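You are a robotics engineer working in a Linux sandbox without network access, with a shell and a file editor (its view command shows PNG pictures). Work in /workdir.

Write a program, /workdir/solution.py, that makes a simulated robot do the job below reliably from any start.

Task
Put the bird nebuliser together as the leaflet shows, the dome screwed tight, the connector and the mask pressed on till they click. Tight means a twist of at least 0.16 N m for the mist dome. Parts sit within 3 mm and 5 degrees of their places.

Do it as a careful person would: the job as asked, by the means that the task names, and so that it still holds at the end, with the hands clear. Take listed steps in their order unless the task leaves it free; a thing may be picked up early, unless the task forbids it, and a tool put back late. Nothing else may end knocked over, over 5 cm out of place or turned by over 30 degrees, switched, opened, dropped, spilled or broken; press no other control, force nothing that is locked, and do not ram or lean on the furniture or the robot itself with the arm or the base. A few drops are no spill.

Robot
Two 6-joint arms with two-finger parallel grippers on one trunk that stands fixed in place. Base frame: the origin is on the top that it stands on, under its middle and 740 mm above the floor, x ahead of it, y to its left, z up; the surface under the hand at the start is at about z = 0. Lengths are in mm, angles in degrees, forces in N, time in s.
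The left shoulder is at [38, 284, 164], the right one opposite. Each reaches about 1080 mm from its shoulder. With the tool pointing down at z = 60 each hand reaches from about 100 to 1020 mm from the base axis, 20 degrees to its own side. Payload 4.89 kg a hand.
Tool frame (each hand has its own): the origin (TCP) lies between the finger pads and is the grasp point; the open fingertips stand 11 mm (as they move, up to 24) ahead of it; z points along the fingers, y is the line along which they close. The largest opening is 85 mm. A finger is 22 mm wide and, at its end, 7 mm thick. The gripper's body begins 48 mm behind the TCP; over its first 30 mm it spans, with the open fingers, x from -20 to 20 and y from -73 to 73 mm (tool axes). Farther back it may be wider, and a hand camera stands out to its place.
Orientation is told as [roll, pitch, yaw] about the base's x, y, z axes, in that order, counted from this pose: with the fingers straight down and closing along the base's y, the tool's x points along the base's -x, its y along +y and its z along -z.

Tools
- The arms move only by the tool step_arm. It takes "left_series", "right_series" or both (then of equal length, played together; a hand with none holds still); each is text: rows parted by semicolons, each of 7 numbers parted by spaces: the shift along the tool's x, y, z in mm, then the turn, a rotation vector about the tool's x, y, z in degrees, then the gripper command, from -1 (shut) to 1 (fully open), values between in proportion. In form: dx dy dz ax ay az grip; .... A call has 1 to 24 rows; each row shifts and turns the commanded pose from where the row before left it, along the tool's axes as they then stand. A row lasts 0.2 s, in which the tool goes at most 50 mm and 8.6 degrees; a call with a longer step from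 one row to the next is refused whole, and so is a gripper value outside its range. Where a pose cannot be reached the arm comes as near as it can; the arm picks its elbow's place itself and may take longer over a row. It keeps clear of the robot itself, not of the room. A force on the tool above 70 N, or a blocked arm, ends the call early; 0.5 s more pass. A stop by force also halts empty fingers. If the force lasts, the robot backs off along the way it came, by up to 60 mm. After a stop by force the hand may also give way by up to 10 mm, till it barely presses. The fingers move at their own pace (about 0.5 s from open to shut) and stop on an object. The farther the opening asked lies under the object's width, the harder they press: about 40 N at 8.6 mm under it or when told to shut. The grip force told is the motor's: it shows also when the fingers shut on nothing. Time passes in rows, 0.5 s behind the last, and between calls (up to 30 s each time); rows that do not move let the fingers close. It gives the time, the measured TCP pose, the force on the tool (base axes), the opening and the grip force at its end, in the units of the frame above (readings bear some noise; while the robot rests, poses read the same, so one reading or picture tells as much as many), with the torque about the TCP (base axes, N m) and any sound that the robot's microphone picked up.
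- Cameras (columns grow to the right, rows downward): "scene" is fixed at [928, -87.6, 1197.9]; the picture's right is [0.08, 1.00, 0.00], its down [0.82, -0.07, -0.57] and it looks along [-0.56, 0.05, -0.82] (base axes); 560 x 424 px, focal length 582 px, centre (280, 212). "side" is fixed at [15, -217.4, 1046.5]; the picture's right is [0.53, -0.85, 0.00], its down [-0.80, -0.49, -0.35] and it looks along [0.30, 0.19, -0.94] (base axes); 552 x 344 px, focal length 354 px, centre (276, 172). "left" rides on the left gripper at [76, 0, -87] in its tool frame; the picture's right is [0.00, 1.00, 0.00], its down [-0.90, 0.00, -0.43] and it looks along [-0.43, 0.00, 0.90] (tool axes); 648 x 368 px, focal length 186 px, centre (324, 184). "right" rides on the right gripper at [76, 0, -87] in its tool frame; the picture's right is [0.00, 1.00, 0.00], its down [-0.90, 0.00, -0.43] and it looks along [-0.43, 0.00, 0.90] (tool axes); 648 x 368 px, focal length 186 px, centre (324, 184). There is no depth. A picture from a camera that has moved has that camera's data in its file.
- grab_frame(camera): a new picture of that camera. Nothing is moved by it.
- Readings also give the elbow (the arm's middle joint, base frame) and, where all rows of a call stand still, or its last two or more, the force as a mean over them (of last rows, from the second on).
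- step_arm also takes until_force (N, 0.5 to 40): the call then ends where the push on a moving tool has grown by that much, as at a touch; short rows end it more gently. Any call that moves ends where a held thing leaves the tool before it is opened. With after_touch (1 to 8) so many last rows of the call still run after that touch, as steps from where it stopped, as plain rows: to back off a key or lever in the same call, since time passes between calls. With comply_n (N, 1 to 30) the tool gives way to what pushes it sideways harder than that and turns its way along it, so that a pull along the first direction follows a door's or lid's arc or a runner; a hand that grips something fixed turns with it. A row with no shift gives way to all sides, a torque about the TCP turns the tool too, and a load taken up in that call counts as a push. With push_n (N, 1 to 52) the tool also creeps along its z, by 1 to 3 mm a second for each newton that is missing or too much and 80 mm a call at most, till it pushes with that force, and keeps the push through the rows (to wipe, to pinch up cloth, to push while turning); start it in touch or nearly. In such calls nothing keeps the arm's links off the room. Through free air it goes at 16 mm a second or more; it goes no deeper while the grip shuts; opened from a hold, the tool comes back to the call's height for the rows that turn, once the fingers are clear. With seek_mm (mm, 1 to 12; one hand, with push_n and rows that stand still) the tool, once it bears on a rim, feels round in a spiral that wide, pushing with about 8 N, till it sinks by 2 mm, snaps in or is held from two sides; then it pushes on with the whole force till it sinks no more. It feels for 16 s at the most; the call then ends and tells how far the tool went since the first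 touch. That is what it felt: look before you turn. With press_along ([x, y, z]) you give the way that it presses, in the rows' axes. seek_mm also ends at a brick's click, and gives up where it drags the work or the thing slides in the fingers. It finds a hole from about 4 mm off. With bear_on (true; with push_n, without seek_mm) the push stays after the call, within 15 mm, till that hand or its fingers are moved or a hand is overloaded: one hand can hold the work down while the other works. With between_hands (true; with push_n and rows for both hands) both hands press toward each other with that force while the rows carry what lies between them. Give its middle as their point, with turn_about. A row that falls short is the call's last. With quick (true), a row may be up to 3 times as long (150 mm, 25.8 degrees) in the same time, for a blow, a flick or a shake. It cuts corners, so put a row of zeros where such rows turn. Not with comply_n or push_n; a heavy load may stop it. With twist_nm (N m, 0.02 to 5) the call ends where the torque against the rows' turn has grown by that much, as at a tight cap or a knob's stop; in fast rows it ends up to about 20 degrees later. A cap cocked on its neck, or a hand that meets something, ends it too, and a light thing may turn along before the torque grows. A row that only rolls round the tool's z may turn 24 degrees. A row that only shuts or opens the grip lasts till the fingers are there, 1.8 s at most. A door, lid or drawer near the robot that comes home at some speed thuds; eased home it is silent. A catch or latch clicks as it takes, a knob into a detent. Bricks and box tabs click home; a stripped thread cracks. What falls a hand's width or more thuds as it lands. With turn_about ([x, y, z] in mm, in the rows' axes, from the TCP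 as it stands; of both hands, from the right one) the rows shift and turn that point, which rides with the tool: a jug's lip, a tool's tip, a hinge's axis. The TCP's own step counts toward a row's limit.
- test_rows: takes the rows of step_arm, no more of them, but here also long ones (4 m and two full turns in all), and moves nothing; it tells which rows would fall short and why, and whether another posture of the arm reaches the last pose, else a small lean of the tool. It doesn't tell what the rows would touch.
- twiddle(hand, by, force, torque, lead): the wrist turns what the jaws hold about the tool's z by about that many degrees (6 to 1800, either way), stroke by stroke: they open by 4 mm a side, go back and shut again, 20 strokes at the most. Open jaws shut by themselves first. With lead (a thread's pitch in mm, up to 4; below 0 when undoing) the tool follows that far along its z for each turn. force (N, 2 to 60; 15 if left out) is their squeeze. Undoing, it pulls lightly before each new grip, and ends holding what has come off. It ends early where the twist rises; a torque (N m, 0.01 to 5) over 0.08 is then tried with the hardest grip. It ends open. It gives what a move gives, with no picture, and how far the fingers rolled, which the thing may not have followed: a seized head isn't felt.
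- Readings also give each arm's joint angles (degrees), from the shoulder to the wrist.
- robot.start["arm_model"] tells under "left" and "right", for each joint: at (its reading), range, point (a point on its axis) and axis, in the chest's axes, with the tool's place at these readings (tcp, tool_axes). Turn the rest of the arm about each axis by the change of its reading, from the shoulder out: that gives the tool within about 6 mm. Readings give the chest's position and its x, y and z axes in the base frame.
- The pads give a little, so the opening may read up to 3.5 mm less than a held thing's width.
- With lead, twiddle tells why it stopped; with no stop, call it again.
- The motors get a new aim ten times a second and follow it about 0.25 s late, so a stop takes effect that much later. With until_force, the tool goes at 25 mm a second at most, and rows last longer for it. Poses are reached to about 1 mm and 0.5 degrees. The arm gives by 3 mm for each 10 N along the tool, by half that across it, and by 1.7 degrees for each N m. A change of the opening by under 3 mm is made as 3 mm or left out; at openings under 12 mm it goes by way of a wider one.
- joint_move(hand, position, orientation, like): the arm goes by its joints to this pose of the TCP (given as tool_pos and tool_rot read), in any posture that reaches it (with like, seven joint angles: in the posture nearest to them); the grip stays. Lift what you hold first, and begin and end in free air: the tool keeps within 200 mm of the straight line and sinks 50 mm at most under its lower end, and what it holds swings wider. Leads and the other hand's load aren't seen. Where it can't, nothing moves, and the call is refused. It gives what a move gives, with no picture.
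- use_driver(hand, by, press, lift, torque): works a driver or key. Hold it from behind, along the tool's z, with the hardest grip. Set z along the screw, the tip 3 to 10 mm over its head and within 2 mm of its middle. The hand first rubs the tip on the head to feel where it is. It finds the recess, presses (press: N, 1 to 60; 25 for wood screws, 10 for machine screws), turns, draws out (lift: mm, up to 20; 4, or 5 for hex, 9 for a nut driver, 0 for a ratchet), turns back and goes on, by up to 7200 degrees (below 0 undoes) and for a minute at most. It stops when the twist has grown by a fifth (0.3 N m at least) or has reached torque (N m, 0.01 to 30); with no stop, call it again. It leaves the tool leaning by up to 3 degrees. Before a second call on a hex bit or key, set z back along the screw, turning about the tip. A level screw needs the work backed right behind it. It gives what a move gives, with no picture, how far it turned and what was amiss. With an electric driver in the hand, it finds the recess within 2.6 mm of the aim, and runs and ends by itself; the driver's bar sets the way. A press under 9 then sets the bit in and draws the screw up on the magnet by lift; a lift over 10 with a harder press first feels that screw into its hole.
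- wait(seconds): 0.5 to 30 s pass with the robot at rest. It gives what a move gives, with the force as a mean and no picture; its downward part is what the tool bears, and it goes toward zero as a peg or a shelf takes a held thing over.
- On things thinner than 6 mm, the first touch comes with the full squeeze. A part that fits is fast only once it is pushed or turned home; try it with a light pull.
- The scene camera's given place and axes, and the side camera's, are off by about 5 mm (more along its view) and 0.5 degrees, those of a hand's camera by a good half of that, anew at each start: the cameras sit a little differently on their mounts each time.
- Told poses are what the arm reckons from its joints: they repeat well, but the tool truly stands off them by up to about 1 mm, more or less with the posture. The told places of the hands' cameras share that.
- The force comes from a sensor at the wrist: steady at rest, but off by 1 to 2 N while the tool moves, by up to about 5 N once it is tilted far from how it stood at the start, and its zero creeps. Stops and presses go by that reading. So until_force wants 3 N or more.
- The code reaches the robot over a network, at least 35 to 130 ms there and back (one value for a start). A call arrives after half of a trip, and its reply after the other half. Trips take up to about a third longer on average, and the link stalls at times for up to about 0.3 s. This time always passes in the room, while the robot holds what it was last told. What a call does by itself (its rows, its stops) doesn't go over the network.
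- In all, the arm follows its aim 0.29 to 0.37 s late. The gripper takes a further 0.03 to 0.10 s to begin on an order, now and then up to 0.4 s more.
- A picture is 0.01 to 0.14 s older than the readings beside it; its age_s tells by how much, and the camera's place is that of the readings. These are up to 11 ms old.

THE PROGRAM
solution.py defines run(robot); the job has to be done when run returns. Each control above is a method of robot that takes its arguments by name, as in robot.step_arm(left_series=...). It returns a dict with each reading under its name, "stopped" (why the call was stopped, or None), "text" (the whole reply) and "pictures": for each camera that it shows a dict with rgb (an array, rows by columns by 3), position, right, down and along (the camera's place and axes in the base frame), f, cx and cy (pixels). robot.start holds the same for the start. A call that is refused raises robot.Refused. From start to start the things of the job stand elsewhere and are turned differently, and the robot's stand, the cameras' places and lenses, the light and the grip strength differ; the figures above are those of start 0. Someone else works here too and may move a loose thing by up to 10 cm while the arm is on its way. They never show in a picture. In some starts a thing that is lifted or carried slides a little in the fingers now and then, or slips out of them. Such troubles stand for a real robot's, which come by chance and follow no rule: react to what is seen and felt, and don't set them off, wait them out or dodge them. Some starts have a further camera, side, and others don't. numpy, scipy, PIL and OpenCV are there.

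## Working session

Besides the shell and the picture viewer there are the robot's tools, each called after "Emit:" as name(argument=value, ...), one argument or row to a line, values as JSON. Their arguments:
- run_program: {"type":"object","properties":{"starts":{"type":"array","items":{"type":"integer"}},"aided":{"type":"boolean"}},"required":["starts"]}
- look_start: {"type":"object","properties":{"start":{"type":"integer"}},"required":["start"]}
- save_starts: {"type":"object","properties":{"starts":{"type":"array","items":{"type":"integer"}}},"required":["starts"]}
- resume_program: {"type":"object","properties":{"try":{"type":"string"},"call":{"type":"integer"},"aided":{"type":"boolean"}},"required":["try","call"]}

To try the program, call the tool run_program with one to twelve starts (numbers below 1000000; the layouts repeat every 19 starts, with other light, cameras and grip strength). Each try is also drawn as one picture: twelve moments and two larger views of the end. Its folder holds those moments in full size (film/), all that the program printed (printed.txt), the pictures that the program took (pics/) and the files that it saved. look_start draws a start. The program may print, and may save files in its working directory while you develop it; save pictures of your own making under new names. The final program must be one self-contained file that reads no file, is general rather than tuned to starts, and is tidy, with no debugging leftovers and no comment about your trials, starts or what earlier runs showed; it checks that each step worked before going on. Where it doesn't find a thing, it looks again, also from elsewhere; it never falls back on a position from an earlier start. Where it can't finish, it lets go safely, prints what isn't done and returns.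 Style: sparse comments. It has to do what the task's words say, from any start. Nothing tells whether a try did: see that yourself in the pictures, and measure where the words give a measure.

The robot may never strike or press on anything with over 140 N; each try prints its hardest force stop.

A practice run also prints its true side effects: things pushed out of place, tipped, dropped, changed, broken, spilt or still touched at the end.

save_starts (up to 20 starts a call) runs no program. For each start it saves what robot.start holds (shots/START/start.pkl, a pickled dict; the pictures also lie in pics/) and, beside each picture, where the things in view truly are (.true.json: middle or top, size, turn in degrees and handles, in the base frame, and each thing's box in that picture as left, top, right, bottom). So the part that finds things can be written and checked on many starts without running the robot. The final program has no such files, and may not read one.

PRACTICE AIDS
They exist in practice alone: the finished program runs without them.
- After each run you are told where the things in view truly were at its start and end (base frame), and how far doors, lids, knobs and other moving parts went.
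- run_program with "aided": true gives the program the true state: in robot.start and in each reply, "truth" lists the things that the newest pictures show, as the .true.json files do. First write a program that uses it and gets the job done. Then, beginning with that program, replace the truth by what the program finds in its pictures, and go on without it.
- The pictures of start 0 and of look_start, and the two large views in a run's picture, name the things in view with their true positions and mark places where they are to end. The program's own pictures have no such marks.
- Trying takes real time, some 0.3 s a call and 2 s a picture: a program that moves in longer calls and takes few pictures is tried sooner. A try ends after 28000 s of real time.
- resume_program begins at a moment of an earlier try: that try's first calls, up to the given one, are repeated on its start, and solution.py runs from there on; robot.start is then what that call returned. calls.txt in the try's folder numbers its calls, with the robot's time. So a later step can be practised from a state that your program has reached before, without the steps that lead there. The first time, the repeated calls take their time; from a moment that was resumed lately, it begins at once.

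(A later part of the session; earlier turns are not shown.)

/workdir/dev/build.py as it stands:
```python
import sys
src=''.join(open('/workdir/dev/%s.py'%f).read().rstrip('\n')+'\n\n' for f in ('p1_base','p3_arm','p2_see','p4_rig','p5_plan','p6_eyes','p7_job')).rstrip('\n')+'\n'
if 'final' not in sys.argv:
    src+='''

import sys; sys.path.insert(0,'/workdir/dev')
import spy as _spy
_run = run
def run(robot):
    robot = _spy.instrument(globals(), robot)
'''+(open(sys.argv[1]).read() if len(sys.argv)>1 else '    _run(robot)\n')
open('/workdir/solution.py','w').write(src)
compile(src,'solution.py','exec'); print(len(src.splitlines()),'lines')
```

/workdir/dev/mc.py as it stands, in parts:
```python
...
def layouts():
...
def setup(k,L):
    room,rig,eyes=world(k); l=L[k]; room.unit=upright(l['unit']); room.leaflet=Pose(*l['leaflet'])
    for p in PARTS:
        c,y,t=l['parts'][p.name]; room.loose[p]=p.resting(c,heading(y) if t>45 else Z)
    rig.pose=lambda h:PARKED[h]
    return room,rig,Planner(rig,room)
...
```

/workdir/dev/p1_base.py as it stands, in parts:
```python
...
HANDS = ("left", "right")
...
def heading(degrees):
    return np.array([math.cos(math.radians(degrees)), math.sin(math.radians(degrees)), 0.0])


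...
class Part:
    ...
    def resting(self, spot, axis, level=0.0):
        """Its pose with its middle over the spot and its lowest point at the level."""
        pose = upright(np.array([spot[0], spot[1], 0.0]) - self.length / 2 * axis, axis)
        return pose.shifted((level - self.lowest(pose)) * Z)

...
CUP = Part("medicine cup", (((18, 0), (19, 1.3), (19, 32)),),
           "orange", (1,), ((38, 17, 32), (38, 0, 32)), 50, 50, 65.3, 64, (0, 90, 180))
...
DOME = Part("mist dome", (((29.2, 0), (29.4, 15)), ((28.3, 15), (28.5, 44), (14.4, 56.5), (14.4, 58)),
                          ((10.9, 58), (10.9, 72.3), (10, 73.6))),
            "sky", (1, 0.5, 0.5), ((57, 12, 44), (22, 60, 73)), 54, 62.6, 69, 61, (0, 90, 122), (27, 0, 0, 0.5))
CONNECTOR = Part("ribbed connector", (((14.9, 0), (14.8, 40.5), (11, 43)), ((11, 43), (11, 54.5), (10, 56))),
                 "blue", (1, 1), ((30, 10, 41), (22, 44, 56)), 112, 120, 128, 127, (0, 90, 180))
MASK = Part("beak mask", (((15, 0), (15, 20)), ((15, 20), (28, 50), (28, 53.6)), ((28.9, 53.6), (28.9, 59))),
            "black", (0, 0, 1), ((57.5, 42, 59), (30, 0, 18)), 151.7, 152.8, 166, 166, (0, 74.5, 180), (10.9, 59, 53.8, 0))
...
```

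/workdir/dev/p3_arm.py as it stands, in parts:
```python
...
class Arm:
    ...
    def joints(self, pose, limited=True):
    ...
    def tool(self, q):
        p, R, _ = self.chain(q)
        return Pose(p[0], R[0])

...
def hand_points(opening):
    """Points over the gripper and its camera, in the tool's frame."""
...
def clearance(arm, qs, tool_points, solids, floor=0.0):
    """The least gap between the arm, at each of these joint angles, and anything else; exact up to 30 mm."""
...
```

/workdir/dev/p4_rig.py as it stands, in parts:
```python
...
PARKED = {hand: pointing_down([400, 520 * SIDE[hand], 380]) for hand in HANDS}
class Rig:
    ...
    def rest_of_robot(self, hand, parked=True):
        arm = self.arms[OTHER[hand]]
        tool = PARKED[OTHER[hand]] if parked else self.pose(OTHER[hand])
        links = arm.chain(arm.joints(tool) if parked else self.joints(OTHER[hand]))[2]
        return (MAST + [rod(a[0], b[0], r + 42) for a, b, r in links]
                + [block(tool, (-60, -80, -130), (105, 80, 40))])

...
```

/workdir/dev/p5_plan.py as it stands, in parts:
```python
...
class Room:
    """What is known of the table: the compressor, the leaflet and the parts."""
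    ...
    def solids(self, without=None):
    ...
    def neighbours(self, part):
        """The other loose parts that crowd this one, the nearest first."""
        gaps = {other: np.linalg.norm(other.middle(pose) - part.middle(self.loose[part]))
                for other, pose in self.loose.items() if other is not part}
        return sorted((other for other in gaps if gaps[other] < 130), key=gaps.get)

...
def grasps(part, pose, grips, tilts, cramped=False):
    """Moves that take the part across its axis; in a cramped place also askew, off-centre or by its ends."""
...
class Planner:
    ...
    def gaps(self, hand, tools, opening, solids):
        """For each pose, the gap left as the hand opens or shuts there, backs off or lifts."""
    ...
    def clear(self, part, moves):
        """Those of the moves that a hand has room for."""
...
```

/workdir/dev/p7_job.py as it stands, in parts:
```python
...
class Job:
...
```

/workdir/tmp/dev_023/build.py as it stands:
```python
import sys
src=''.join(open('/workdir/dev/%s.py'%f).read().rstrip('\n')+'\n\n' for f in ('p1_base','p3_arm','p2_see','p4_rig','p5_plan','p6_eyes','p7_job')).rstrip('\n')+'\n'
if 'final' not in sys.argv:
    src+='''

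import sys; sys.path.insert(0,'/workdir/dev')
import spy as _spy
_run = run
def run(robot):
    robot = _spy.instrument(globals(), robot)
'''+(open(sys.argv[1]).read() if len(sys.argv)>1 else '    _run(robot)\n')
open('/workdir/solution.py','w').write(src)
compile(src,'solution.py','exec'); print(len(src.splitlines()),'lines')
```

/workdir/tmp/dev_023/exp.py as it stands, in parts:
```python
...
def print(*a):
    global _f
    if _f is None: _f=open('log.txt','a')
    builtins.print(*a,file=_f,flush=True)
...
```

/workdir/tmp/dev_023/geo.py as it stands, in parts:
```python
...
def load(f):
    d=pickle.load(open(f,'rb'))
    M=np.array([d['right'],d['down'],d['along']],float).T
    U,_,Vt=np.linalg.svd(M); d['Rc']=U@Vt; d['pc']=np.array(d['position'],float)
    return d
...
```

View /workdir/runs/030_start89/film.png

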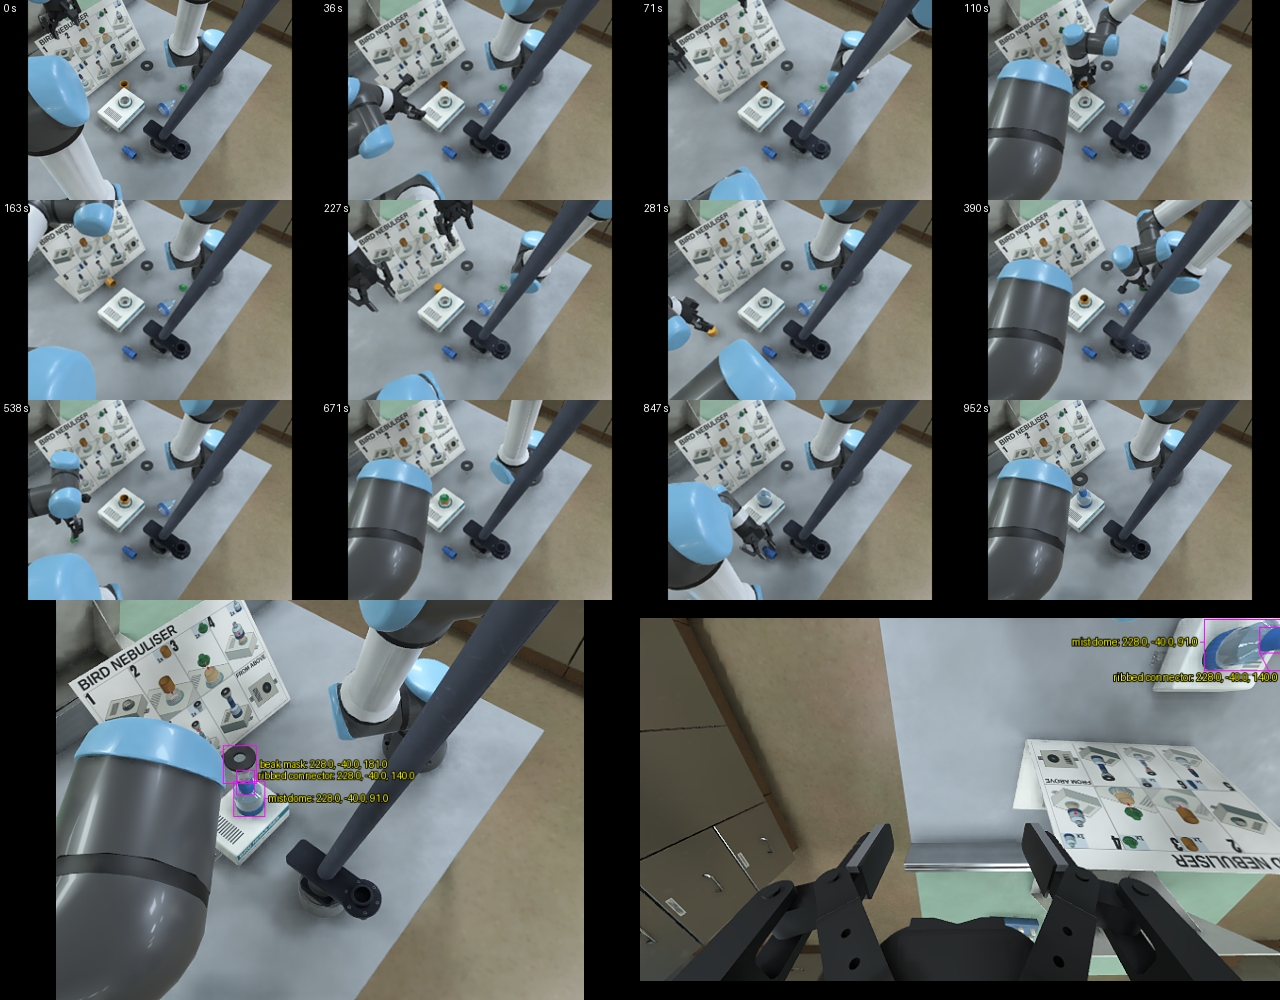

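```bash
cd /workdir && tail -22 runs/030_start85/log.txt | cut -c1-220; echo; tail -16 runs/030_start87/log.txt | cut -c1-220; python3 - <<'E'
import pickle,glob
for f in sorted(glob.glob('/workdir/runs/030_start89/v*.pkl'))[-14:]:
    print([t['centre'] for t in pickle.load(open(f,'rb'))['truth'] if 'baffle' in t['name']],end=' ')
E
```

```text
#215 pic v045 left
    identify ne cup 0.93 [171.65 434.97  19.  ] lean 90.0 dir 75 TRUE [172.0, 435.0, 19.0] tilt 90 yaw 165.0 z [-7.0, 45.0] (0.3s)
    identify baffle 0.00 None TRUE [287.0, -238.0, 13.0] tilt 0 yaw 120.0 z [0.0, 25.0] (0.0s)
    identify t dome 0.48 [145.37 271.5   28.06] lean 122.0 dir 88 TRUE [79.0, -130.0, 29.0] tilt 90 yaw -123.0 z [0.0, 57.0] (0.8s)
    identify k mask 0.52 [294.26 190.44  29.5 ] lean 0.0 dir 0 TRUE [446.0, -315.0, 30.0] tilt 0 yaw 164.0 z [0.0, 59.0] (1.1s)
    reach_for NONE (0.3s)
>>> Trying again: no hand can get at the medicine cup. [310s]
#217 t272 step l  [274.5, 494.0, 121.4] [-0.3, 39.8, 30.0] F [0.3, -1.0, 4.9] w 85.3 0.0  {'head pan, tilt': [-13.6, 63.7]}
#218 t273 wait r {'seconds': 0.5} [400.4, -519.8, 379.0] [0.0, 0.2, 0.3] F [-0.35, 0.89, -0.34] w 85.3 0.1  {'head pan, tilt': [-13.6, 63.7]}
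#219 pic v046 left
#221 t276 step l  [171.5, 554.4, 120.8] [0.2, 40.2, 90.1] F [1.4, -0.6, 4.4] w 85.3 0.1  {'head pan, tilt': [-13.6, 63.7]}
#222 t277 wait r {'seconds': 0.5} [400.4, -519.9, 379.0] [0.0, 0.2, 0.3] F [-0.34, 0.87, -0.38] w 85.3 0.1  {'head pan, tilt': [-13.6, 63.7]}
#223 pic v047 left
    identify ne cup 0.94 [171.08 435.33  19.  ] lean 90.0 dir 75 TRUE [172.0, 435.0, 19.0] tilt 90 yaw 167.0 z [-7.0, 45.0] (0.3s)
    identify baffle 0.00 None TRUE [287.0, -238.0, 13.0] tilt 0 yaw 120.0 z [0.0, 25.0] (0.0s)
    identify t dome 0.00 None TRUE [79.0, -130.0, 29.0] tilt 90 yaw -123.0 z [0.0, 57.0] (0.1s)
    identify nector 0.00 None TRUE [132.0, 218.0, 15.0] tilt 90 yaw 5.0 z [0.0, 30.0] (0.0s)
    identify k mask 0.45 [290.13 193.29  29.5 ] lean 0.0 dir 0 TRUE [446.0, -315.0, 30.0] tilt 0 yaw 164.0 z [0.0, 59.0] (1.1s)
    reach_for NONE (0.3s)
>>> Stopped: no hand can get at the medicine cup. [323s]
>>> Not fitted: medicine cup, mist baffle, mist dome, ribbed connector, beak mask [323s]
#225 t283 step l  [400.6, 519.0, 380.0] [0.4, 0.3, -0.1] F [0.1, 0.2, 0.1] w 85.3 0.0  {'head pan, tilt': [-13.6, 63.7]}

#629 t893 step l  [150.0, 253.3, 117.5] [0.3, 40.2, -89.8] F [1.0, 0.1, -0.7] w 85.1 0.0  
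#631 pic v116 left
    identify nector 0.93 [150.49 371.75  14.9 ] lean 90.0 dir -83 TRUE [150.0, 372.0, 15.0] tilt 90 yaw 7.0 z [-7.0, 36.0] (0.3s)
    identify k mask 0.47 [269.59 231.99  22.34] lean 74.5 dir -88 TRUE [290.0, -22.0, 30.0] tilt 0 yaw -20.0 z [0.0, 59.0] (1.0s)
    reach_for NONE (0.3s)
>>> Trying again: no hand can get at the ribbed connector. [898s]
#633 t899 step l  [268.9, 372.4, 117.2] [-0.2, 39.8, -0.1] F [-0.5, 1.7, 2.2] w 85.1 0.0  
#635 pic v117 left
#637 t903 step l  [150.3, 217.9, 183.9] [0.4, 40.1, -89.7] F [0.9, -0.2, -0.8] w 85.1 0.1  
#639 pic v118 left
    identify nector 0.93 [150.45 371.78  14.9 ] lean 90.0 dir -83 TRUE [150.0, 372.0, 15.0] tilt 90 yaw 7.0 z [-7.0, 36.0] (0.2s)
    identify k mask 0.49 [268.17 231.68  22.34] lean 74.5 dir -85 TRUE [290.0, -22.0, 30.0] tilt 0 yaw -20.0 z [0.0, 59.0] (0.8s)
    reach_for NONE (0.3s)
>>> Stopped: no hand can get at the ribbed connector. [907s]
>>> Not fitted: ribbed connector, beak mask [907s]
#641 t909 step l  [400.5, 519.4, 379.5] [0.0, 0.2, 0.0] F [-0.4, 0.3, -0.2] w 85.1 0.0  
[[227.0, -40.0, 88.0]] [[227.0, -40.0, 88.0]] [[227.0, -40.0, 88.0]] [[227.0, -40.0, 88.0]] [[227.0, -40.0, 88.0]] [[227.0, -40.0, 88.0]] [[227.0, -40.0, 88.0]] [[227.0, -40.0, 88.0]] [[227.0, -40.0, 88.0]] [[227.0, -40.0, 88.0]] [[227.0, -40.0, 88.0]] [[227.0, -40.0, 88.0]] [[227.0, -40.0, 88.0]] [[227.0, -40.0, 88.0]] 
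```

View /workdir/runs/030_start85/film.png

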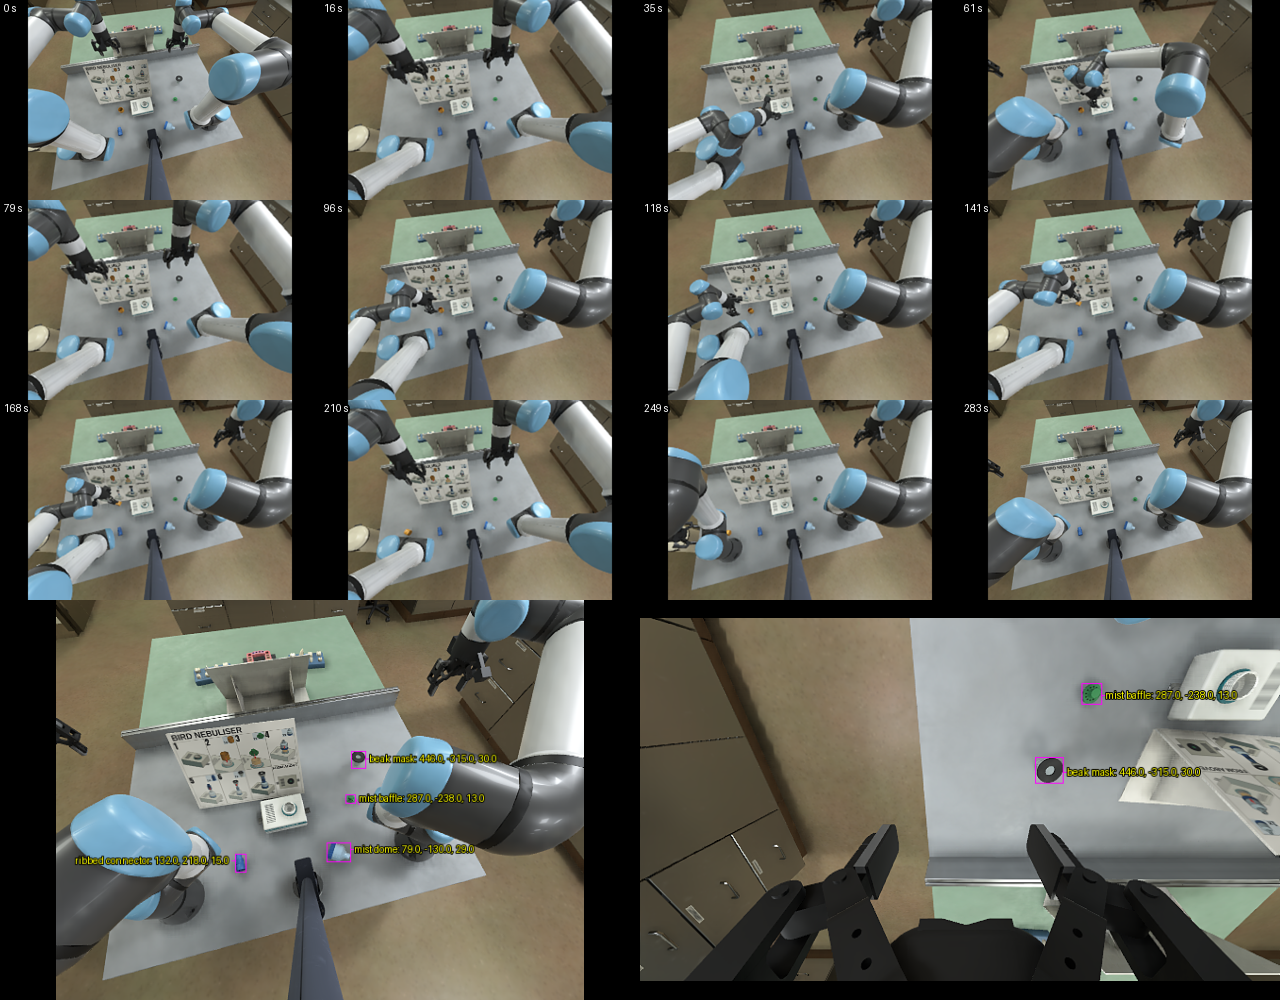

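```bash
cd /workdir && cat > tmp/t3.py <<'E'
exec(open('/workdir/dev/mc.py').read().split("if __name__")[0])
L=layouts(); room,rig,pl=setup(9,L); room.loose.clear()
for part,c,d in ((CUP,(172,435),75),(CONNECTOR,(150,372),-83)):
    pose=part.resting(c,heading(d)); print(part.name, rig.arms['left'].low,rig.arms['left'].high)
    for m in grasps(part,pose,part.grips[:1],range(-60,61,15)):
        out=[]
        for hand in HANDS:
            arm=rig.arms[hand]; q=arm.joints(m.grasp,limited=False); ok=arm.joints(m.grasp) is not None
            out.append('%s %s %s gap %.0f all %.0f'%(hand[0],ok,q.round(),clearance(arm,q,hand_points(m.width+16),rig.rest_of_robot(hand)+room.solids(part),-8)[0],pl.gaps(hand,[m.grasp],m.width+16,rig.rest_of_robot(hand)+room.solids(part))[0]))
        print(m.grasp.axis,*out)
E
python3 tmp/t3.py
```

```text
medicine cup [-167.  -92.    5.  -63.   12. -172.] [167. 109. 161. 270. 168. 172.]
[ 0.22  0.84 -0.5 ] l False [ 33.   8. 171. 150. 145. 123.] gap -79 all -99 r True [ 73.  59.  87. 206.  88.  -1.] gap -84 all -129
[ 0.18  0.68 -0.71] l False [ 16. -14. 178. 163. 135.  91.] gap -116 all -99 r True [ 73.  53.  85. 183.  89.  -1.] gap -129 all -129
[ 0.13  0.48 -0.87] l False [ -37. -134.  167.   58.  108.   34.] gap -181 all -99 r True [ 73.  51.  77. 158.  89.  -1.] gap -126 all -126
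[ 0.07  0.25 -0.97] l False [ -68. -119.  163.   60.   92.    7.] gap -101 all -99 r True [ 73.  54.  62. 131.  90.  -1.] gap -128 all -128
[ 0.  0. -1.] l False [-102. -110.  160.   50.   90.  -27.] gap -118 all -99 r True [ 74.  63.  40. 103.  90.  -1.] gap -88 all -94
[-0.07 -0.25 -0.97] l False [-92. -73. 163.  75.  94. -16.] gap -82 all -99 r False [74. 81.  0. 66. 90. -1.] gap -83 all -99
[-0.13 -0.48 -0.87] l True [-85. -35. 160.  96.  95.  -8.] gap -80 all -80 r False [74. 82.  0. 52. 91. -1.] gap -100 all -99
[-0.18 -0.68 -0.71] l True [-82. -11. 154.  98.  95.  -5.] gap -45 all -45 r False [74. 84.  0. 39. 91. -1.] gap -100 all -99
[-0.22 -0.84 -0.5 ] l True [-81.   6. 148.  95.  95.  -3.] gap -19 all -19 r False [74. 86.  0. 26. 91. -1.] gap -88 all -99
[-0.22 -0.84 -0.5 ] l False [-81.   6. 148.  95.  95. 177.] gap -19 all -99 r False [ 74.  86.   0.  26.  91. 179.] gap -65 all -99
[-0.18 -0.68 -0.71] l False [-82. -11. 154.  98.  95. 175.] gap -20 all -99 r False [ 74.  84.   0.  39.  91. 179.] gap -75 all -99
[-0.13 -0.48 -0.87] l True [-85. -35. 160.  96.  95. 172.] gap -35 all -99 r False [ 74.  82.   0.  52.  91. 179.] gap -78 all -99
[-0.07 -0.25 -0.97] l False [-92. -73. 163.  75.  94. 164.] gap -82 all -99 r False [ 74.  81.   0.  66.  90. 179.] gap -68 all -99
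[ 0.  0. -1.] l False [-102. -110.  160.   50.   90.  153.] gap -118 all -99 r False [ 74.  63.  40. 103.  90. 179.] gap -88 all -99
[ 0.07  0.25 -0.97] l False [ -68. -119.  163.   60.   92. -173.] gap -101 all -99 r False [ 73.  54.  62. 131.  90. 179.] gap -128 all -99
[ 0.13  0.48 -0.87] l False [ -37. -134.  167.   58.  108. -146.] gap -181 all -99 r False [ 73.  51.  77. 158.  89. 179.] gap -126 all -99
[ 0.18  0.68 -0.71] l False [ 16. -14. 178. 163. 135. -89.] gap -116 all -99 r False [ 73.  53.  85. 183.  89. 179.] gap -129 all -99
[ 0.22  0.84 -0.5 ] l False [ 33.   8. 171. 150. 145. -57.] gap -79 all -99 r False [ 73.  59.  87. 206.  88. 179.] gap -84 all -99
ribbed connector [-167.  -92.    5.  -63.   12. -172.] [167. 109. 161. 270. 168. 172.]
[ 0.11 -0.86 -0.5 ] l False [-116.  -14.  166.   93.  106.  170.] gap -84 all -99 r False [ 79.  86.   0.  27. 106. 171.] gap -119 all -99
[ 0.09 -0.7  -0.71] l False [-125.  -65.  167.   60.  109.  159.] gap -93 all -99 r False [ 78.  83.   0.  40. 103. 166.] gap -99 all -99
[ 0.06 -0.5  -0.87] l False [-138. -106.  160.   31.  109.  143.] gap -109 all -99 r False [ 77.  82.   0.  53. 100. 163.] gap -102 all -99
[ 0.03 -0.26 -0.97] l False [-104. -105.  158.   38.   92.  173.] gap -110 all -99 r True [ 76.  61.  40.  88.  95. 159.] gap -94 all -101
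[ 0.  0. -1.] l False [ -63. -111.  160.   49.   90. -146.] gap -122 all -99 r True [ 74.  51.  63. 114.  90. 157.] gap -126 all -126
[-0.03  0.26 -0.97] l False [-16. -86. 167.  83. 105. -99.] gap -60 all -99 r True [ 72.  46.  79. 138.  84. 156.] gap -124 all -124
[-0.06  0.5  -0.87] l False [ 17. -36. 165. 115. 117. -62.] gap -38 all -99 r True [ 70.  44.  91. 162.  77. 156.] gap -130 all -130
[-0.09  0.7  -0.71] l True [ 32. -11. 158. 115. 123. -41.] gap -33 all -33 r True [ 67.  47.  99. 186.  69. 158.] gap -103 all -103
[-0.11  0.86 -0.5 ] l True [ 39.   7. 151. 106. 127. -25.] gap -31 all -31 r True [ 65.  53. 101. 210.  63. 163.] gap -98 all -100
[-0.11  0.86 -0.5 ] l True [ 39.   7. 151. 106. 127. 155.] gap -31 all -31 r True [ 65.  53. 101. 210.  63. -17.] gap -65 all -98
[-0.09  0.7  -0.71] l True [ 32. -11. 158. 115. 123. 139.] gap -33 all -33 r True [ 67.  47.  99. 186.  69. -22.] gap -90 all -102
[-0.06  0.5  -0.87] l False [ 17. -36. 165. 115. 117. 118.] gap -38 all -99 r True [ 70.  44.  91. 162.  77. -24.] gap -130 all -130
[-0.03  0.26 -0.97] l False [-16. -86. 167.  83. 105.  81.] gap -60 all -99 r True [ 72.  46.  79. 138.  84. -24.] gap -124 all -124
[ 0.  0. -1.] l False [ -63. -111.  160.   49.   90.   34.] gap -122 all -99 r True [ 74.  51.  63. 114.  90. -23.] gap -126 all -126
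[ 0.03 -0.26 -0.97] l False [-104. -105.  158.   38.   92.   -7.] gap -110 all -99 r True [ 76.  61.  40.  88.  95. -21.] gap -101 all -101
[ 0.06 -0.5  -0.87] l False [-138. -106.  160.   31.  109.  -37.] gap -109 all -99 r False [ 77.  82.   0.  53. 100. -17.] gap -102 all -99
[ 0.09 -0.7  -0.71] l False [-125.  -65.  167.   60.  109.  -21.] gap -93 all -99 r False [ 78.  83.   0.  40. 103. -14.] gap -101 all -99
[ 0.11 -0.86 -0.5 ] l False [-116.  -14.  166.   93.  106.  -10.] gap -84 all -99 r False [ 79.  86.   0.  27. 106.  -9.] gap -119 all -99
```

```bash
cd /workdir && cat > tmp/t3.py <<'E'
exec(open('/workdir/dev/mc.py').read().split("if __name__")[0])
L=layouts(); room,rig,pl=setup(4,L); room.loose.clear()
arm=rig.arms['left']
parks={'now':PARKED['left']}
for name,q in dict(back=[-160,0,80,80,90,0],back2=[-160,15,70,85,90,0],outback=[-120,10,75,85,90,0],out=[-80,10,75,85,90,0],up=[-20,-20,70,50,90,0],upin=[20,-35,75,40,90,0]).items(): parks[name]=arm.tool(np.array(q,float))
rng=np.random.default_rng(0)
grid=[(x,y) for x in range(-60,301,40) for y in range(160,601,40)]
dirs={g:rng.uniform(0,360) for g in grid}; res={}
for name,p in parks.items():
    PARKED['left']=p; R={}
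    for g in grid:
        if math.hypot(g[0]-38,g[1]-284)<95: R[g]='#'; continue
        if name!='now' and res['now'][g]!='X': R[g]=res['now'][g]; continue
        pose=CONNECTOR.resting(g,heading(dirs[g]))
        ms=pl.clear(CONNECTOR,list(grasps(CONNECTOR,pose,CONNECTOR.grips,range(-55,56,22))))or pl.clear(CONNECTOR,list(grasps(CONNECTOR,pose,CONNECTOR.grips,(0,-20,20,-45,45),True)))
        R[g]='.' if ms else 'X'
    res[name]=R; print(name,p.p,arm.joints(p),sum(v=='X' for v in R.values()))
for x in range(300,-61,-40): print('%4d'%x,'   '.join(''.join(res[n][(x,y)] for y in range(160,601,40)) for n in parks))
E
python3 tmp/t3.py & python3 dev/mc.py move 5 > tmp/mc_move.txt; python3 dev/mc.py move 6 >> tmp/mc_move.txt; wait; grep -c . tmp/mc_move.txt; grep -E "NO GRIP|LOOP|NOWAY|\*" tmp/mc_move.txt | cut -c1-200
```

```text
now [400. 520. 380.] [-38.61 -21.93 102.58  80.66  90.   -38.61] 20
back [-350.9   712.16  415.17] [-160.   -0.   80.   80.   90.    0.] 20
back2 [-458.46  751.3   366.78] [-160.   15.   70.   85.   90.    0.] 20
outback [-106.11  975.71  374.81] [-120.   10.   75.   85.   90.    0.] 20
out [289.96 952.47 374.81] [-80.  10.  75.  85.  90.   0.] 20
up [345.39 381.27 573.44] [-20. -20.  70.  50.  90.  -0.] 20
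upin [115.85 257.07 570.53] [ 20. -35.  75.  40.  90.  -0.] 20
 300 ............   ............   ............   ............   ............   ............   ............
 260 ............   ............   ............   ............   ............   ............   ............
 220 ............   ............   ............   ............   ............   ............   ............
 180 ............   ............   ............   ............   ............   ............   ............
 140 .....XXXX...   .....XXXX...   .....XXXX...   .....XXXX...   .....XXXX...   .....XXXX...   .....XXXX...
 100 ..###XXXXX..   ..###XXXXX..   ..###XXXXX..   ..###XXXXX..   ..###XXXXX..   ..###XXXXX..   ..###XXXXX..
  60 .#####XXXX..   .#####XXXX..   .#####XXXX..   .#####XXXX..   .#####XXXX..   .#####XXXX..   .#####XXXX..
  20 .#####XXX...   .#####XXX...   .#####XXX...   .#####XXX...   .#####XXX...   .#####XXX...   .#####XXX...
 -20 ..###.XXX...   ..###.XXX...   ..###.XXX...   ..###.XXX...   ..###.XXX...   ..###.XXX...   ..###.XXX...
 -60 .......X....   .......X....   .......X....   .......X....   .......X....   .......X....   .......X....
190
```

```bash
cd /workdir && cat > tmp/paths.py <<'E'
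    import os
    k=int(os.getcwd().split('start')[1]); n=collections.Counter()
    sits,rf,fa,os_=Job.sits,Job.reach_for,Job.fasten,Room.on_seat
    def sits2(j,hand,part,*a):
        r=sits(j,hand,part,*a); n[part]+=1
        if part is DOME and n[part]<=(3 if k%2 else 1):
            print('!!! deny dome',r)
            if k%2==0: j.fastenings=0; n['off']=1
            return False
        if part in (CONNECTOR,MASK) and n[part]==1 and k%4>=2: print('!!! deny',part.name,r); n['off']=k%2; return False
        return r
    def on_seat(room,part):
        if n['off']: n['off']=0; print('!!! off seat'); return False
        return os_(room,part)
    def rf2(j,part,to_seat):
        if to_seat and not n['room'] and j.room.neighbours(part): n['room']=1; print('!!! no reach',part.name,[p.name for p in j.room.neighbours(part)]); return None
        return rf(j,part,to_seat)
    Job.sits,Job.reach_for,Room.on_seat=sits2,rf2,on_seat
    _run(robot)
E
python3 dev/build.py tmp/paths.py
```

```text
1711 lines
```

Emit:
run_program(
  starts=[96,97,98,99],
  aided=true,
)

```text
start 96: the program ran to its end; ended at 598 s after 370 calls; force stops 0; side effects: none; picture: runs/031_start96/film.png
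truly, at the start (base frame, mm): medicine cup middle [324.0, 234.0, 16.0], turned -136.0 degrees; mist baffle middle [230.0, -64.0, 13.0], turned 15.0 degrees; mist dome middle [384.0, -37.0, 29.0], turned 74.0 degrees; ribbed connector middle [194.0, 265.0, 15.0], turned -16.0 degrees; beak mask middle [263.0, -156.0, 30.0], turned 125.0 degrees; leaflet middle [541.0, 139.0, 133.0], turned -92.0 degrees
truly, at the end (base frame, mm): medicine cup middle [328.0, 60.0, 66.0], turned -122.0 degrees; mist baffle middle [328.0, 59.0, 88.0], turned 16.0 degrees; mist dome middle [328.0, 60.0, 91.0], turned -109.0 degrees; ribbed connector middle [328.0, 60.0, 140.0], turned 140.0 degrees; beak mask middle [328.0, 60.0, 181.0], turned 157.0 degrees
Trying again: the medicine cup is not where it was.
The medicine cup is in place.
!!! no reach mist baffle ['beak mask']
The mist baffle is in place.
!!! deny dome True
Trying again: the mist dome does not sit right.
!!! off seat
Trying again: the mist dome is stuck.
The mist dome is in place.
The ribbed connector is in place.
The beak mask is in place.

start 97: the program ran to its end; ended at 842 s after 429 calls; force stops 0; side effects: none; picture: runs/031_start97/film.png
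truly, at the start (base frame, mm): medicine cup middle [381.0, 181.0, 16.0], turned -77.0 degrees; mist baffle middle [357.0, -265.0, 13.0], turned 141.0 degrees; mist dome middle [289.0, -146.0, 29.0], turned -132.0 degrees; ribbed connector middle [408.0, 338.0, 15.0], turned -108.0 degrees; beak mask middle [411.0, -114.0, 30.0], turned 99.0 degrees; leaflet middle [573.0, -124.0, 133.0], turned -90.0 degrees
truly, at the end (base frame, mm): medicine cup middle [328.0, -40.0, 66.0], turned -106.0 degrees; mist baffle middle [328.0, -41.0, 88.0], turned -157.0 degrees; mist dome middle [328.0, -40.0, 91.0], turned 54.0 degrees; ribbed connector middle [328.0, -40.0, 140.0], turned 130.0 degrees; beak mask middle [328.0, -40.0, 181.0], turned 156.0 degrees
The medicine cup is in place.
Trying again: the mist baffle is not where it was.
The mist baffle is in place.
!!! no reach mist dome ['beak mask']
!!! deny dome True
Trying again: the mist dome does not sit right.
!!! deny dome True
Trying again: the mist dome does not sit right.
!!! deny dome True
Trying again: the mist dome does not sit right.
The mist dome is in place.
The ribbed connector is in place.
The beak mask is in place.

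start 98: the program ran to its end; ended at 636 s after 418 calls; force stops 0; side effects: none; picture: runs/031_start98/film.png
truly, at the start (base frame, mm): medicine cup middle [338.0, 280.0, 16.0], turned 89.0 degrees; mist baffle middle [294.0, -146.0, 13.0], turned 107.0 degrees; mist dome middle [136.0, -177.0, 29.0], turned 0.0 degrees; ribbed connector middle [261.0, 308.0, 15.0], turned -6.0 degrees; beak mask middle [147.0, -263.0, 30.0], turned 76.0 degrees; leaflet middle [507.0, -44.0, 133.0], turned -76.0 degrees
truly, at the end (base frame, mm): medicine cup middle [278.0, 61.0, 66.0], turned 51.0 degrees; mist baffle middle [278.0, 60.0, 88.0], turned 133.0 degrees; mist dome middle [278.0, 60.0, 91.0], turned 73.0 degrees; ribbed connector middle [278.0, 60.0, 140.0], turned -62.0 degrees; beak mask middle [278.0, 60.0, 181.0], turned -103.0 degrees
!!! no reach medicine cup ['ribbed connector']
The medicine cup is in place.
The mist baffle is in place.
!!! deny dome True
Trying again: the mist dome does not sit right.
!!! off seat
Trying again: the mist dome is stuck.
The mist dome is in place.
!!! deny ribbed connector True
Trying again: the ribbed connector does not sit right.
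The ribbed connector is in place.
!!! deny beak mask True
Trying again: the beak mask does not sit right.
The beak mask is in place.

start 99: the program ran to its end; ended at 984 s after 543 calls; force stops 0; side effects: none; picture: runs/031_start99/film.png
truly, at the start (base frame, mm): medicine cup middle [310.0, 183.0, 16.0], turned -20.0 degrees; mist baffle middle [392.0, -67.0, 13.0], turned -26.0 degrees; mist dome middle [352.0, -227.0, 29.0], turned 54.0 degrees; ribbed connector middle [235.0, -1.0, 15.0], turned 52.0 degrees; beak mask middle [180.0, -109.0, 30.0], turned 59.0 degrees; leaflet middle [608.0, -49.0, 133.0], turned -70.0 degrees
truly, at the end (base frame, mm): medicine cup middle [328.0, 10.0, 66.0], turned -11.0 degrees; mist baffle middle [328.0, 10.0, 88.0], turned -103.0 degrees; mist dome middle [328.0, 10.0, 91.0], turned 27.0 degrees; ribbed connector middle [328.0, 10.0, 140.0], turned 146.0 degrees; beak mask middle [328.0, 10.0, 182.0], turned 47.0 degrees
The medicine cup is in place.
The mist baffle is in place.
Trying again: the mist dome is not where it was.
!!! deny dome True
Trying again: the mist dome does not sit right.
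!!! deny dome True
Trying again: the mist dome does not sit right.
!!! deny dome True
Trying again: the mist dome does not sit right.
The mist dome is in place.
!!! no reach ribbed connector ['beak mask']
!!! deny ribbed connector True
Trying again: the ribbed connector does not sit right.
!!! off seat
Trying again: the ribbed connector is stuck.
The ribbed connector is in place.
!!! deny beak mask True
Trying again: the beak mask does not sit right.
!!! off seat
Trying again: the beak mask is stuck.
The beak mask is in place.
```

```bash
cd /workdir && for k in 96 97; do grep -E "twid|stuck|until_force': 20.*UF|identify t dome.*(9[0-9]|10[0-9])\.[0-9]* *\] lean" runs/031_start$k/log.txt | cut -c1-330; echo; done; grep -B4 -A1 "is stuck" runs/031_start99/log.txt | cut -c1-170
```

```text
#225 t358 twid r {'by': 1440, 'force': 20, 'torque': 0.35, 'lead': 3.0} [328.5, 59.5, 92.1] [-0.1, 0.1, 12.8] F [-0.37, -0.17, 0.0] w 70.0 0.1 the twist at the wrist rose to the torque asked for {'fingers rolled': 1073.0, 'strokes': 8}
#227 t374 twid r {'by': 1440, 'force': 20, 'torque': 0.35, 'lead': 3.0} [328.1, 59.6, 92.0] [0.1, 0.0, 148.7] F [-0.72, 0.2, -0.22] w 70.0 0.0 the twist at the wrist rose to the torque asked for {'fingers rolled': 0.0, 'strokes': 2}
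    identify t dome 0.85 [328.75  60.15  91.25] lean 0.6 dir -60 TRUE [328.0, 60.0, 91.0] tilt 0 yaw -109.0 z [54.0, 128.0] (2.6s)
#255 t416 step l {'until_force': 20} [329.1, 59.9, 138.5] [0.3, 0.0, -29.9] F [0.6, -0.1, 0.1] w 21.6 49.4 UF 
>>> Trying again: the mist dome is stuck. [476s]
    identify t dome 0.85 [328.85  60.12  91.41] lean 0.3 dir 174 TRUE [328.0, 60.0, 91.0] tilt 0 yaw -109.0 z [54.0, 128.0] (4.4s)
#271 t455 twid l {'by': 1440, 'force': 20, 'torque': 0.35, 'lead': 3.0} [328.2, 59.9, 92.9] [0.1, 0.1, 59.4] F [0.17, 0.01, -0.24] w 70.0 0.1 the twist at the wrist rose to the torque asked for {'fingers rolled': 0.0, 'strokes': 2}
#273 t468 twid l {'by': 1440, 'force': 20, 'torque': 0.35, 'lead': 3.0} [328.3, 59.5, 93.1] [0.1, 0.0, 59.0] F [0.14, 0.12, 0.27] w 70.0 0.1 the twist at the wrist rose to the torque asked for {'fingers rolled': 0.0, 'strokes': 2}

#251 t374 twid r {'by': 1440, 'force': 20, 'torque': 0.35, 'lead': 3.0} [327.2, -39.7, 92.3] [-0.6, 0.0, 18.2] F [0.03, -0.21, 0.52] w 70.0 0.1 the twist at the wrist rose to the torque asked for {'fingers rolled': 1085.0, 'strokes': 8}
#253 t390 twid r {'by': 1440, 'force': 20, 'torque': 0.35, 'lead': 3.0} [328.1, -40.4, 92.4] [0.1, 0.2, 146.1] F [0.16, 0.07, 0.48] w 70.7 0.0 the twist at the wrist rose to the torque asked for {'fingers rolled': 0.0, 'strokes': 2}
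    identify t dome 0.87 [327.22 -40.46  91.27] lean 0.4 dir -80 TRUE [328.0, -40.0, 91.0] tilt 0 yaw 54.0 z [54.0, 128.0] (3.2s)
#271 t432 twid r {'by': 1440, 'force': 20, 'torque': 0.35, 'lead': 3.0} [327.7, -40.7, 93.0] [0.1, 0.2, 116.7] F [0.17, 0.19, 0.37] w 70.4 0.0 the twist at the wrist rose to the torque asked for {'fingers rolled': 0.0, 'strokes': 2}
#273 t445 twid r {'by': 1440, 'force': 20, 'torque': 0.35, 'lead': 3.0} [327.4, -40.1, 93.5] [0.2, 0.2, 112.5] F [0.0, 0.2, 0.49] w 71.3 0.1 the twist at the wrist rose to the torque asked for {'fingers rolled': 0.0, 'strokes': 2}
    identify t dome 0.89 [327.06 -40.56  90.92] lean 0.3 dir -160 TRUE [328.0, -40.0, 91.0] tilt 0 yaw 54.0 z [54.0, 128.0] (4.4s)
#291 t484 twid r {'by': 1440, 'force': 20, 'torque': 0.35, 'lead': 3.0} [328.0, -40.5, 92.3] [0.1, 0.1, 144.9] F [0.01, 0.0, 0.34] w 70.7 0.1 the twist at the wrist rose to the torque asked for {'fingers rolled': 0.0, 'strokes': 2}
#293 t498 twid r {'by': 1440, 'force': 20, 'torque': 0.35, 'lead': 3.0} [328.2, -40.6, 92.7] [0.1, 0.1, 144.8] F [-0.13, 0.29, -0.02] w 70.7 0.1 the twist at the wrist rose to the torque asked for {'fingers rolled': 0.0, 'strokes': 2}
    identify t dome 0.88 [327.21 -40.75  90.99] lean 0.4 dir 140 TRUE [328.0, -40.0, 91.0] tilt 0 yaw 54.0 z [54.0, 128.0] (4.4s)
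#311 t595 twid r {'by': -1440, 'force': 20, 'torque': 1.0, 'lead': -3.0} [327.3, -40.2, 100.4] [-0.6, -0.2, -170.0] F [-0.05, -0.21, -0.01] w 70.7 0.1  {'fingers rolled': -1030.0, 'strokes': 6}
    identify t dome 0.89 [327.32 -40.66  99.63] lean 0.1 dir -123 TRUE [328.0, -40.0, 99.0] tilt 0 yaw 4.0 z [62.0, 136.0] (3.3s)
#326 t691 twid r {'by': 1440, 'force': 20, 'torque': 0.35, 'lead': 3.0} [327.3, -40.1, 93.4] [0.3, -0.7, 28.1] F [0.64, 0.32, 0.23] w 70.7 0.1 the twist at the wrist rose to the torque asked for {'fingers rolled': 1038.0, 'strokes': 8}
#328 t707 twid r {'by': 1440, 'force': 20, 'torque': 0.35, 'lead': 3.0} [327.0, -40.0, 93.4] [0.2, -0.2, 176.2] F [-0.12, 0.25, 0.55] w 70.0 0.0 the twist at the wrist rose to the torque asked for {'fingers rolled': 0.0, 'strokes': 2}

#431 t835 step l {'until_force': 20} [327.5, 10.0, 145.9] [0.1, 0.1, -30.3] F [-0.7, 0.5, 1.1] w 30.0 43.5 UF 
#432 t836 step l  [327.5, 10.0, 145.9] [0.1, 0.1, -30.3] F [-0.6, 0.3, 1.5] w 30.0 43.2  
#433 t837 step l  [327.0, 9.1, 145.9] [0.1, 0.1, -30.3] F [-0.44, 0.34, 1.13] w 46.0 0.0  
#434 t839 step l  [326.8, 9.4, 200.5] [0.1, 0.1, -30.3] F [-0.6, -0.4, 0.9] w 46.0 0.1  
>>> Trying again: the ribbed connector is stuck. [1052s]
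#435 t840 step l  [326.8, 9.4, 200.4] [0.1, 0.1, -30.3] F [-0.28, -0.57, 0.87] w 84.6 0.0  
--
#519 t950 step r {'until_force': 20} [327.4, 10.7, 214.4] [-1.0, -0.1, 30.1] F [-1.7, -1.0, 0.5] w 56.2 43.6 UF 
#520 t950 step r  [327.7, 10.5, 214.3] [-0.9, 0.0, 30.1] F [-3.2, 0.6, 2.7] w 56.2 43.7  
#521 t952 step r  [327.7, 10.6, 213.2] [-1.3, -0.2, 30.1] F [-0.82, -0.26, 1.04] w 74.1 0.1  
#522 t953 step r  [327.3, 11.3, 268.5] [-1.3, -0.3, 30.1] F [-0.3, -0.5, -0.1] w 74.1 0.0  
>>> Trying again: the beak mask is stuck. [1181s]
#523 t955 step r  [327.5, 11.2, 268.4] [-1.3, -0.2, 30.1] F [-0.15, -0.11, -0.24] w 84.6 0.0  
```

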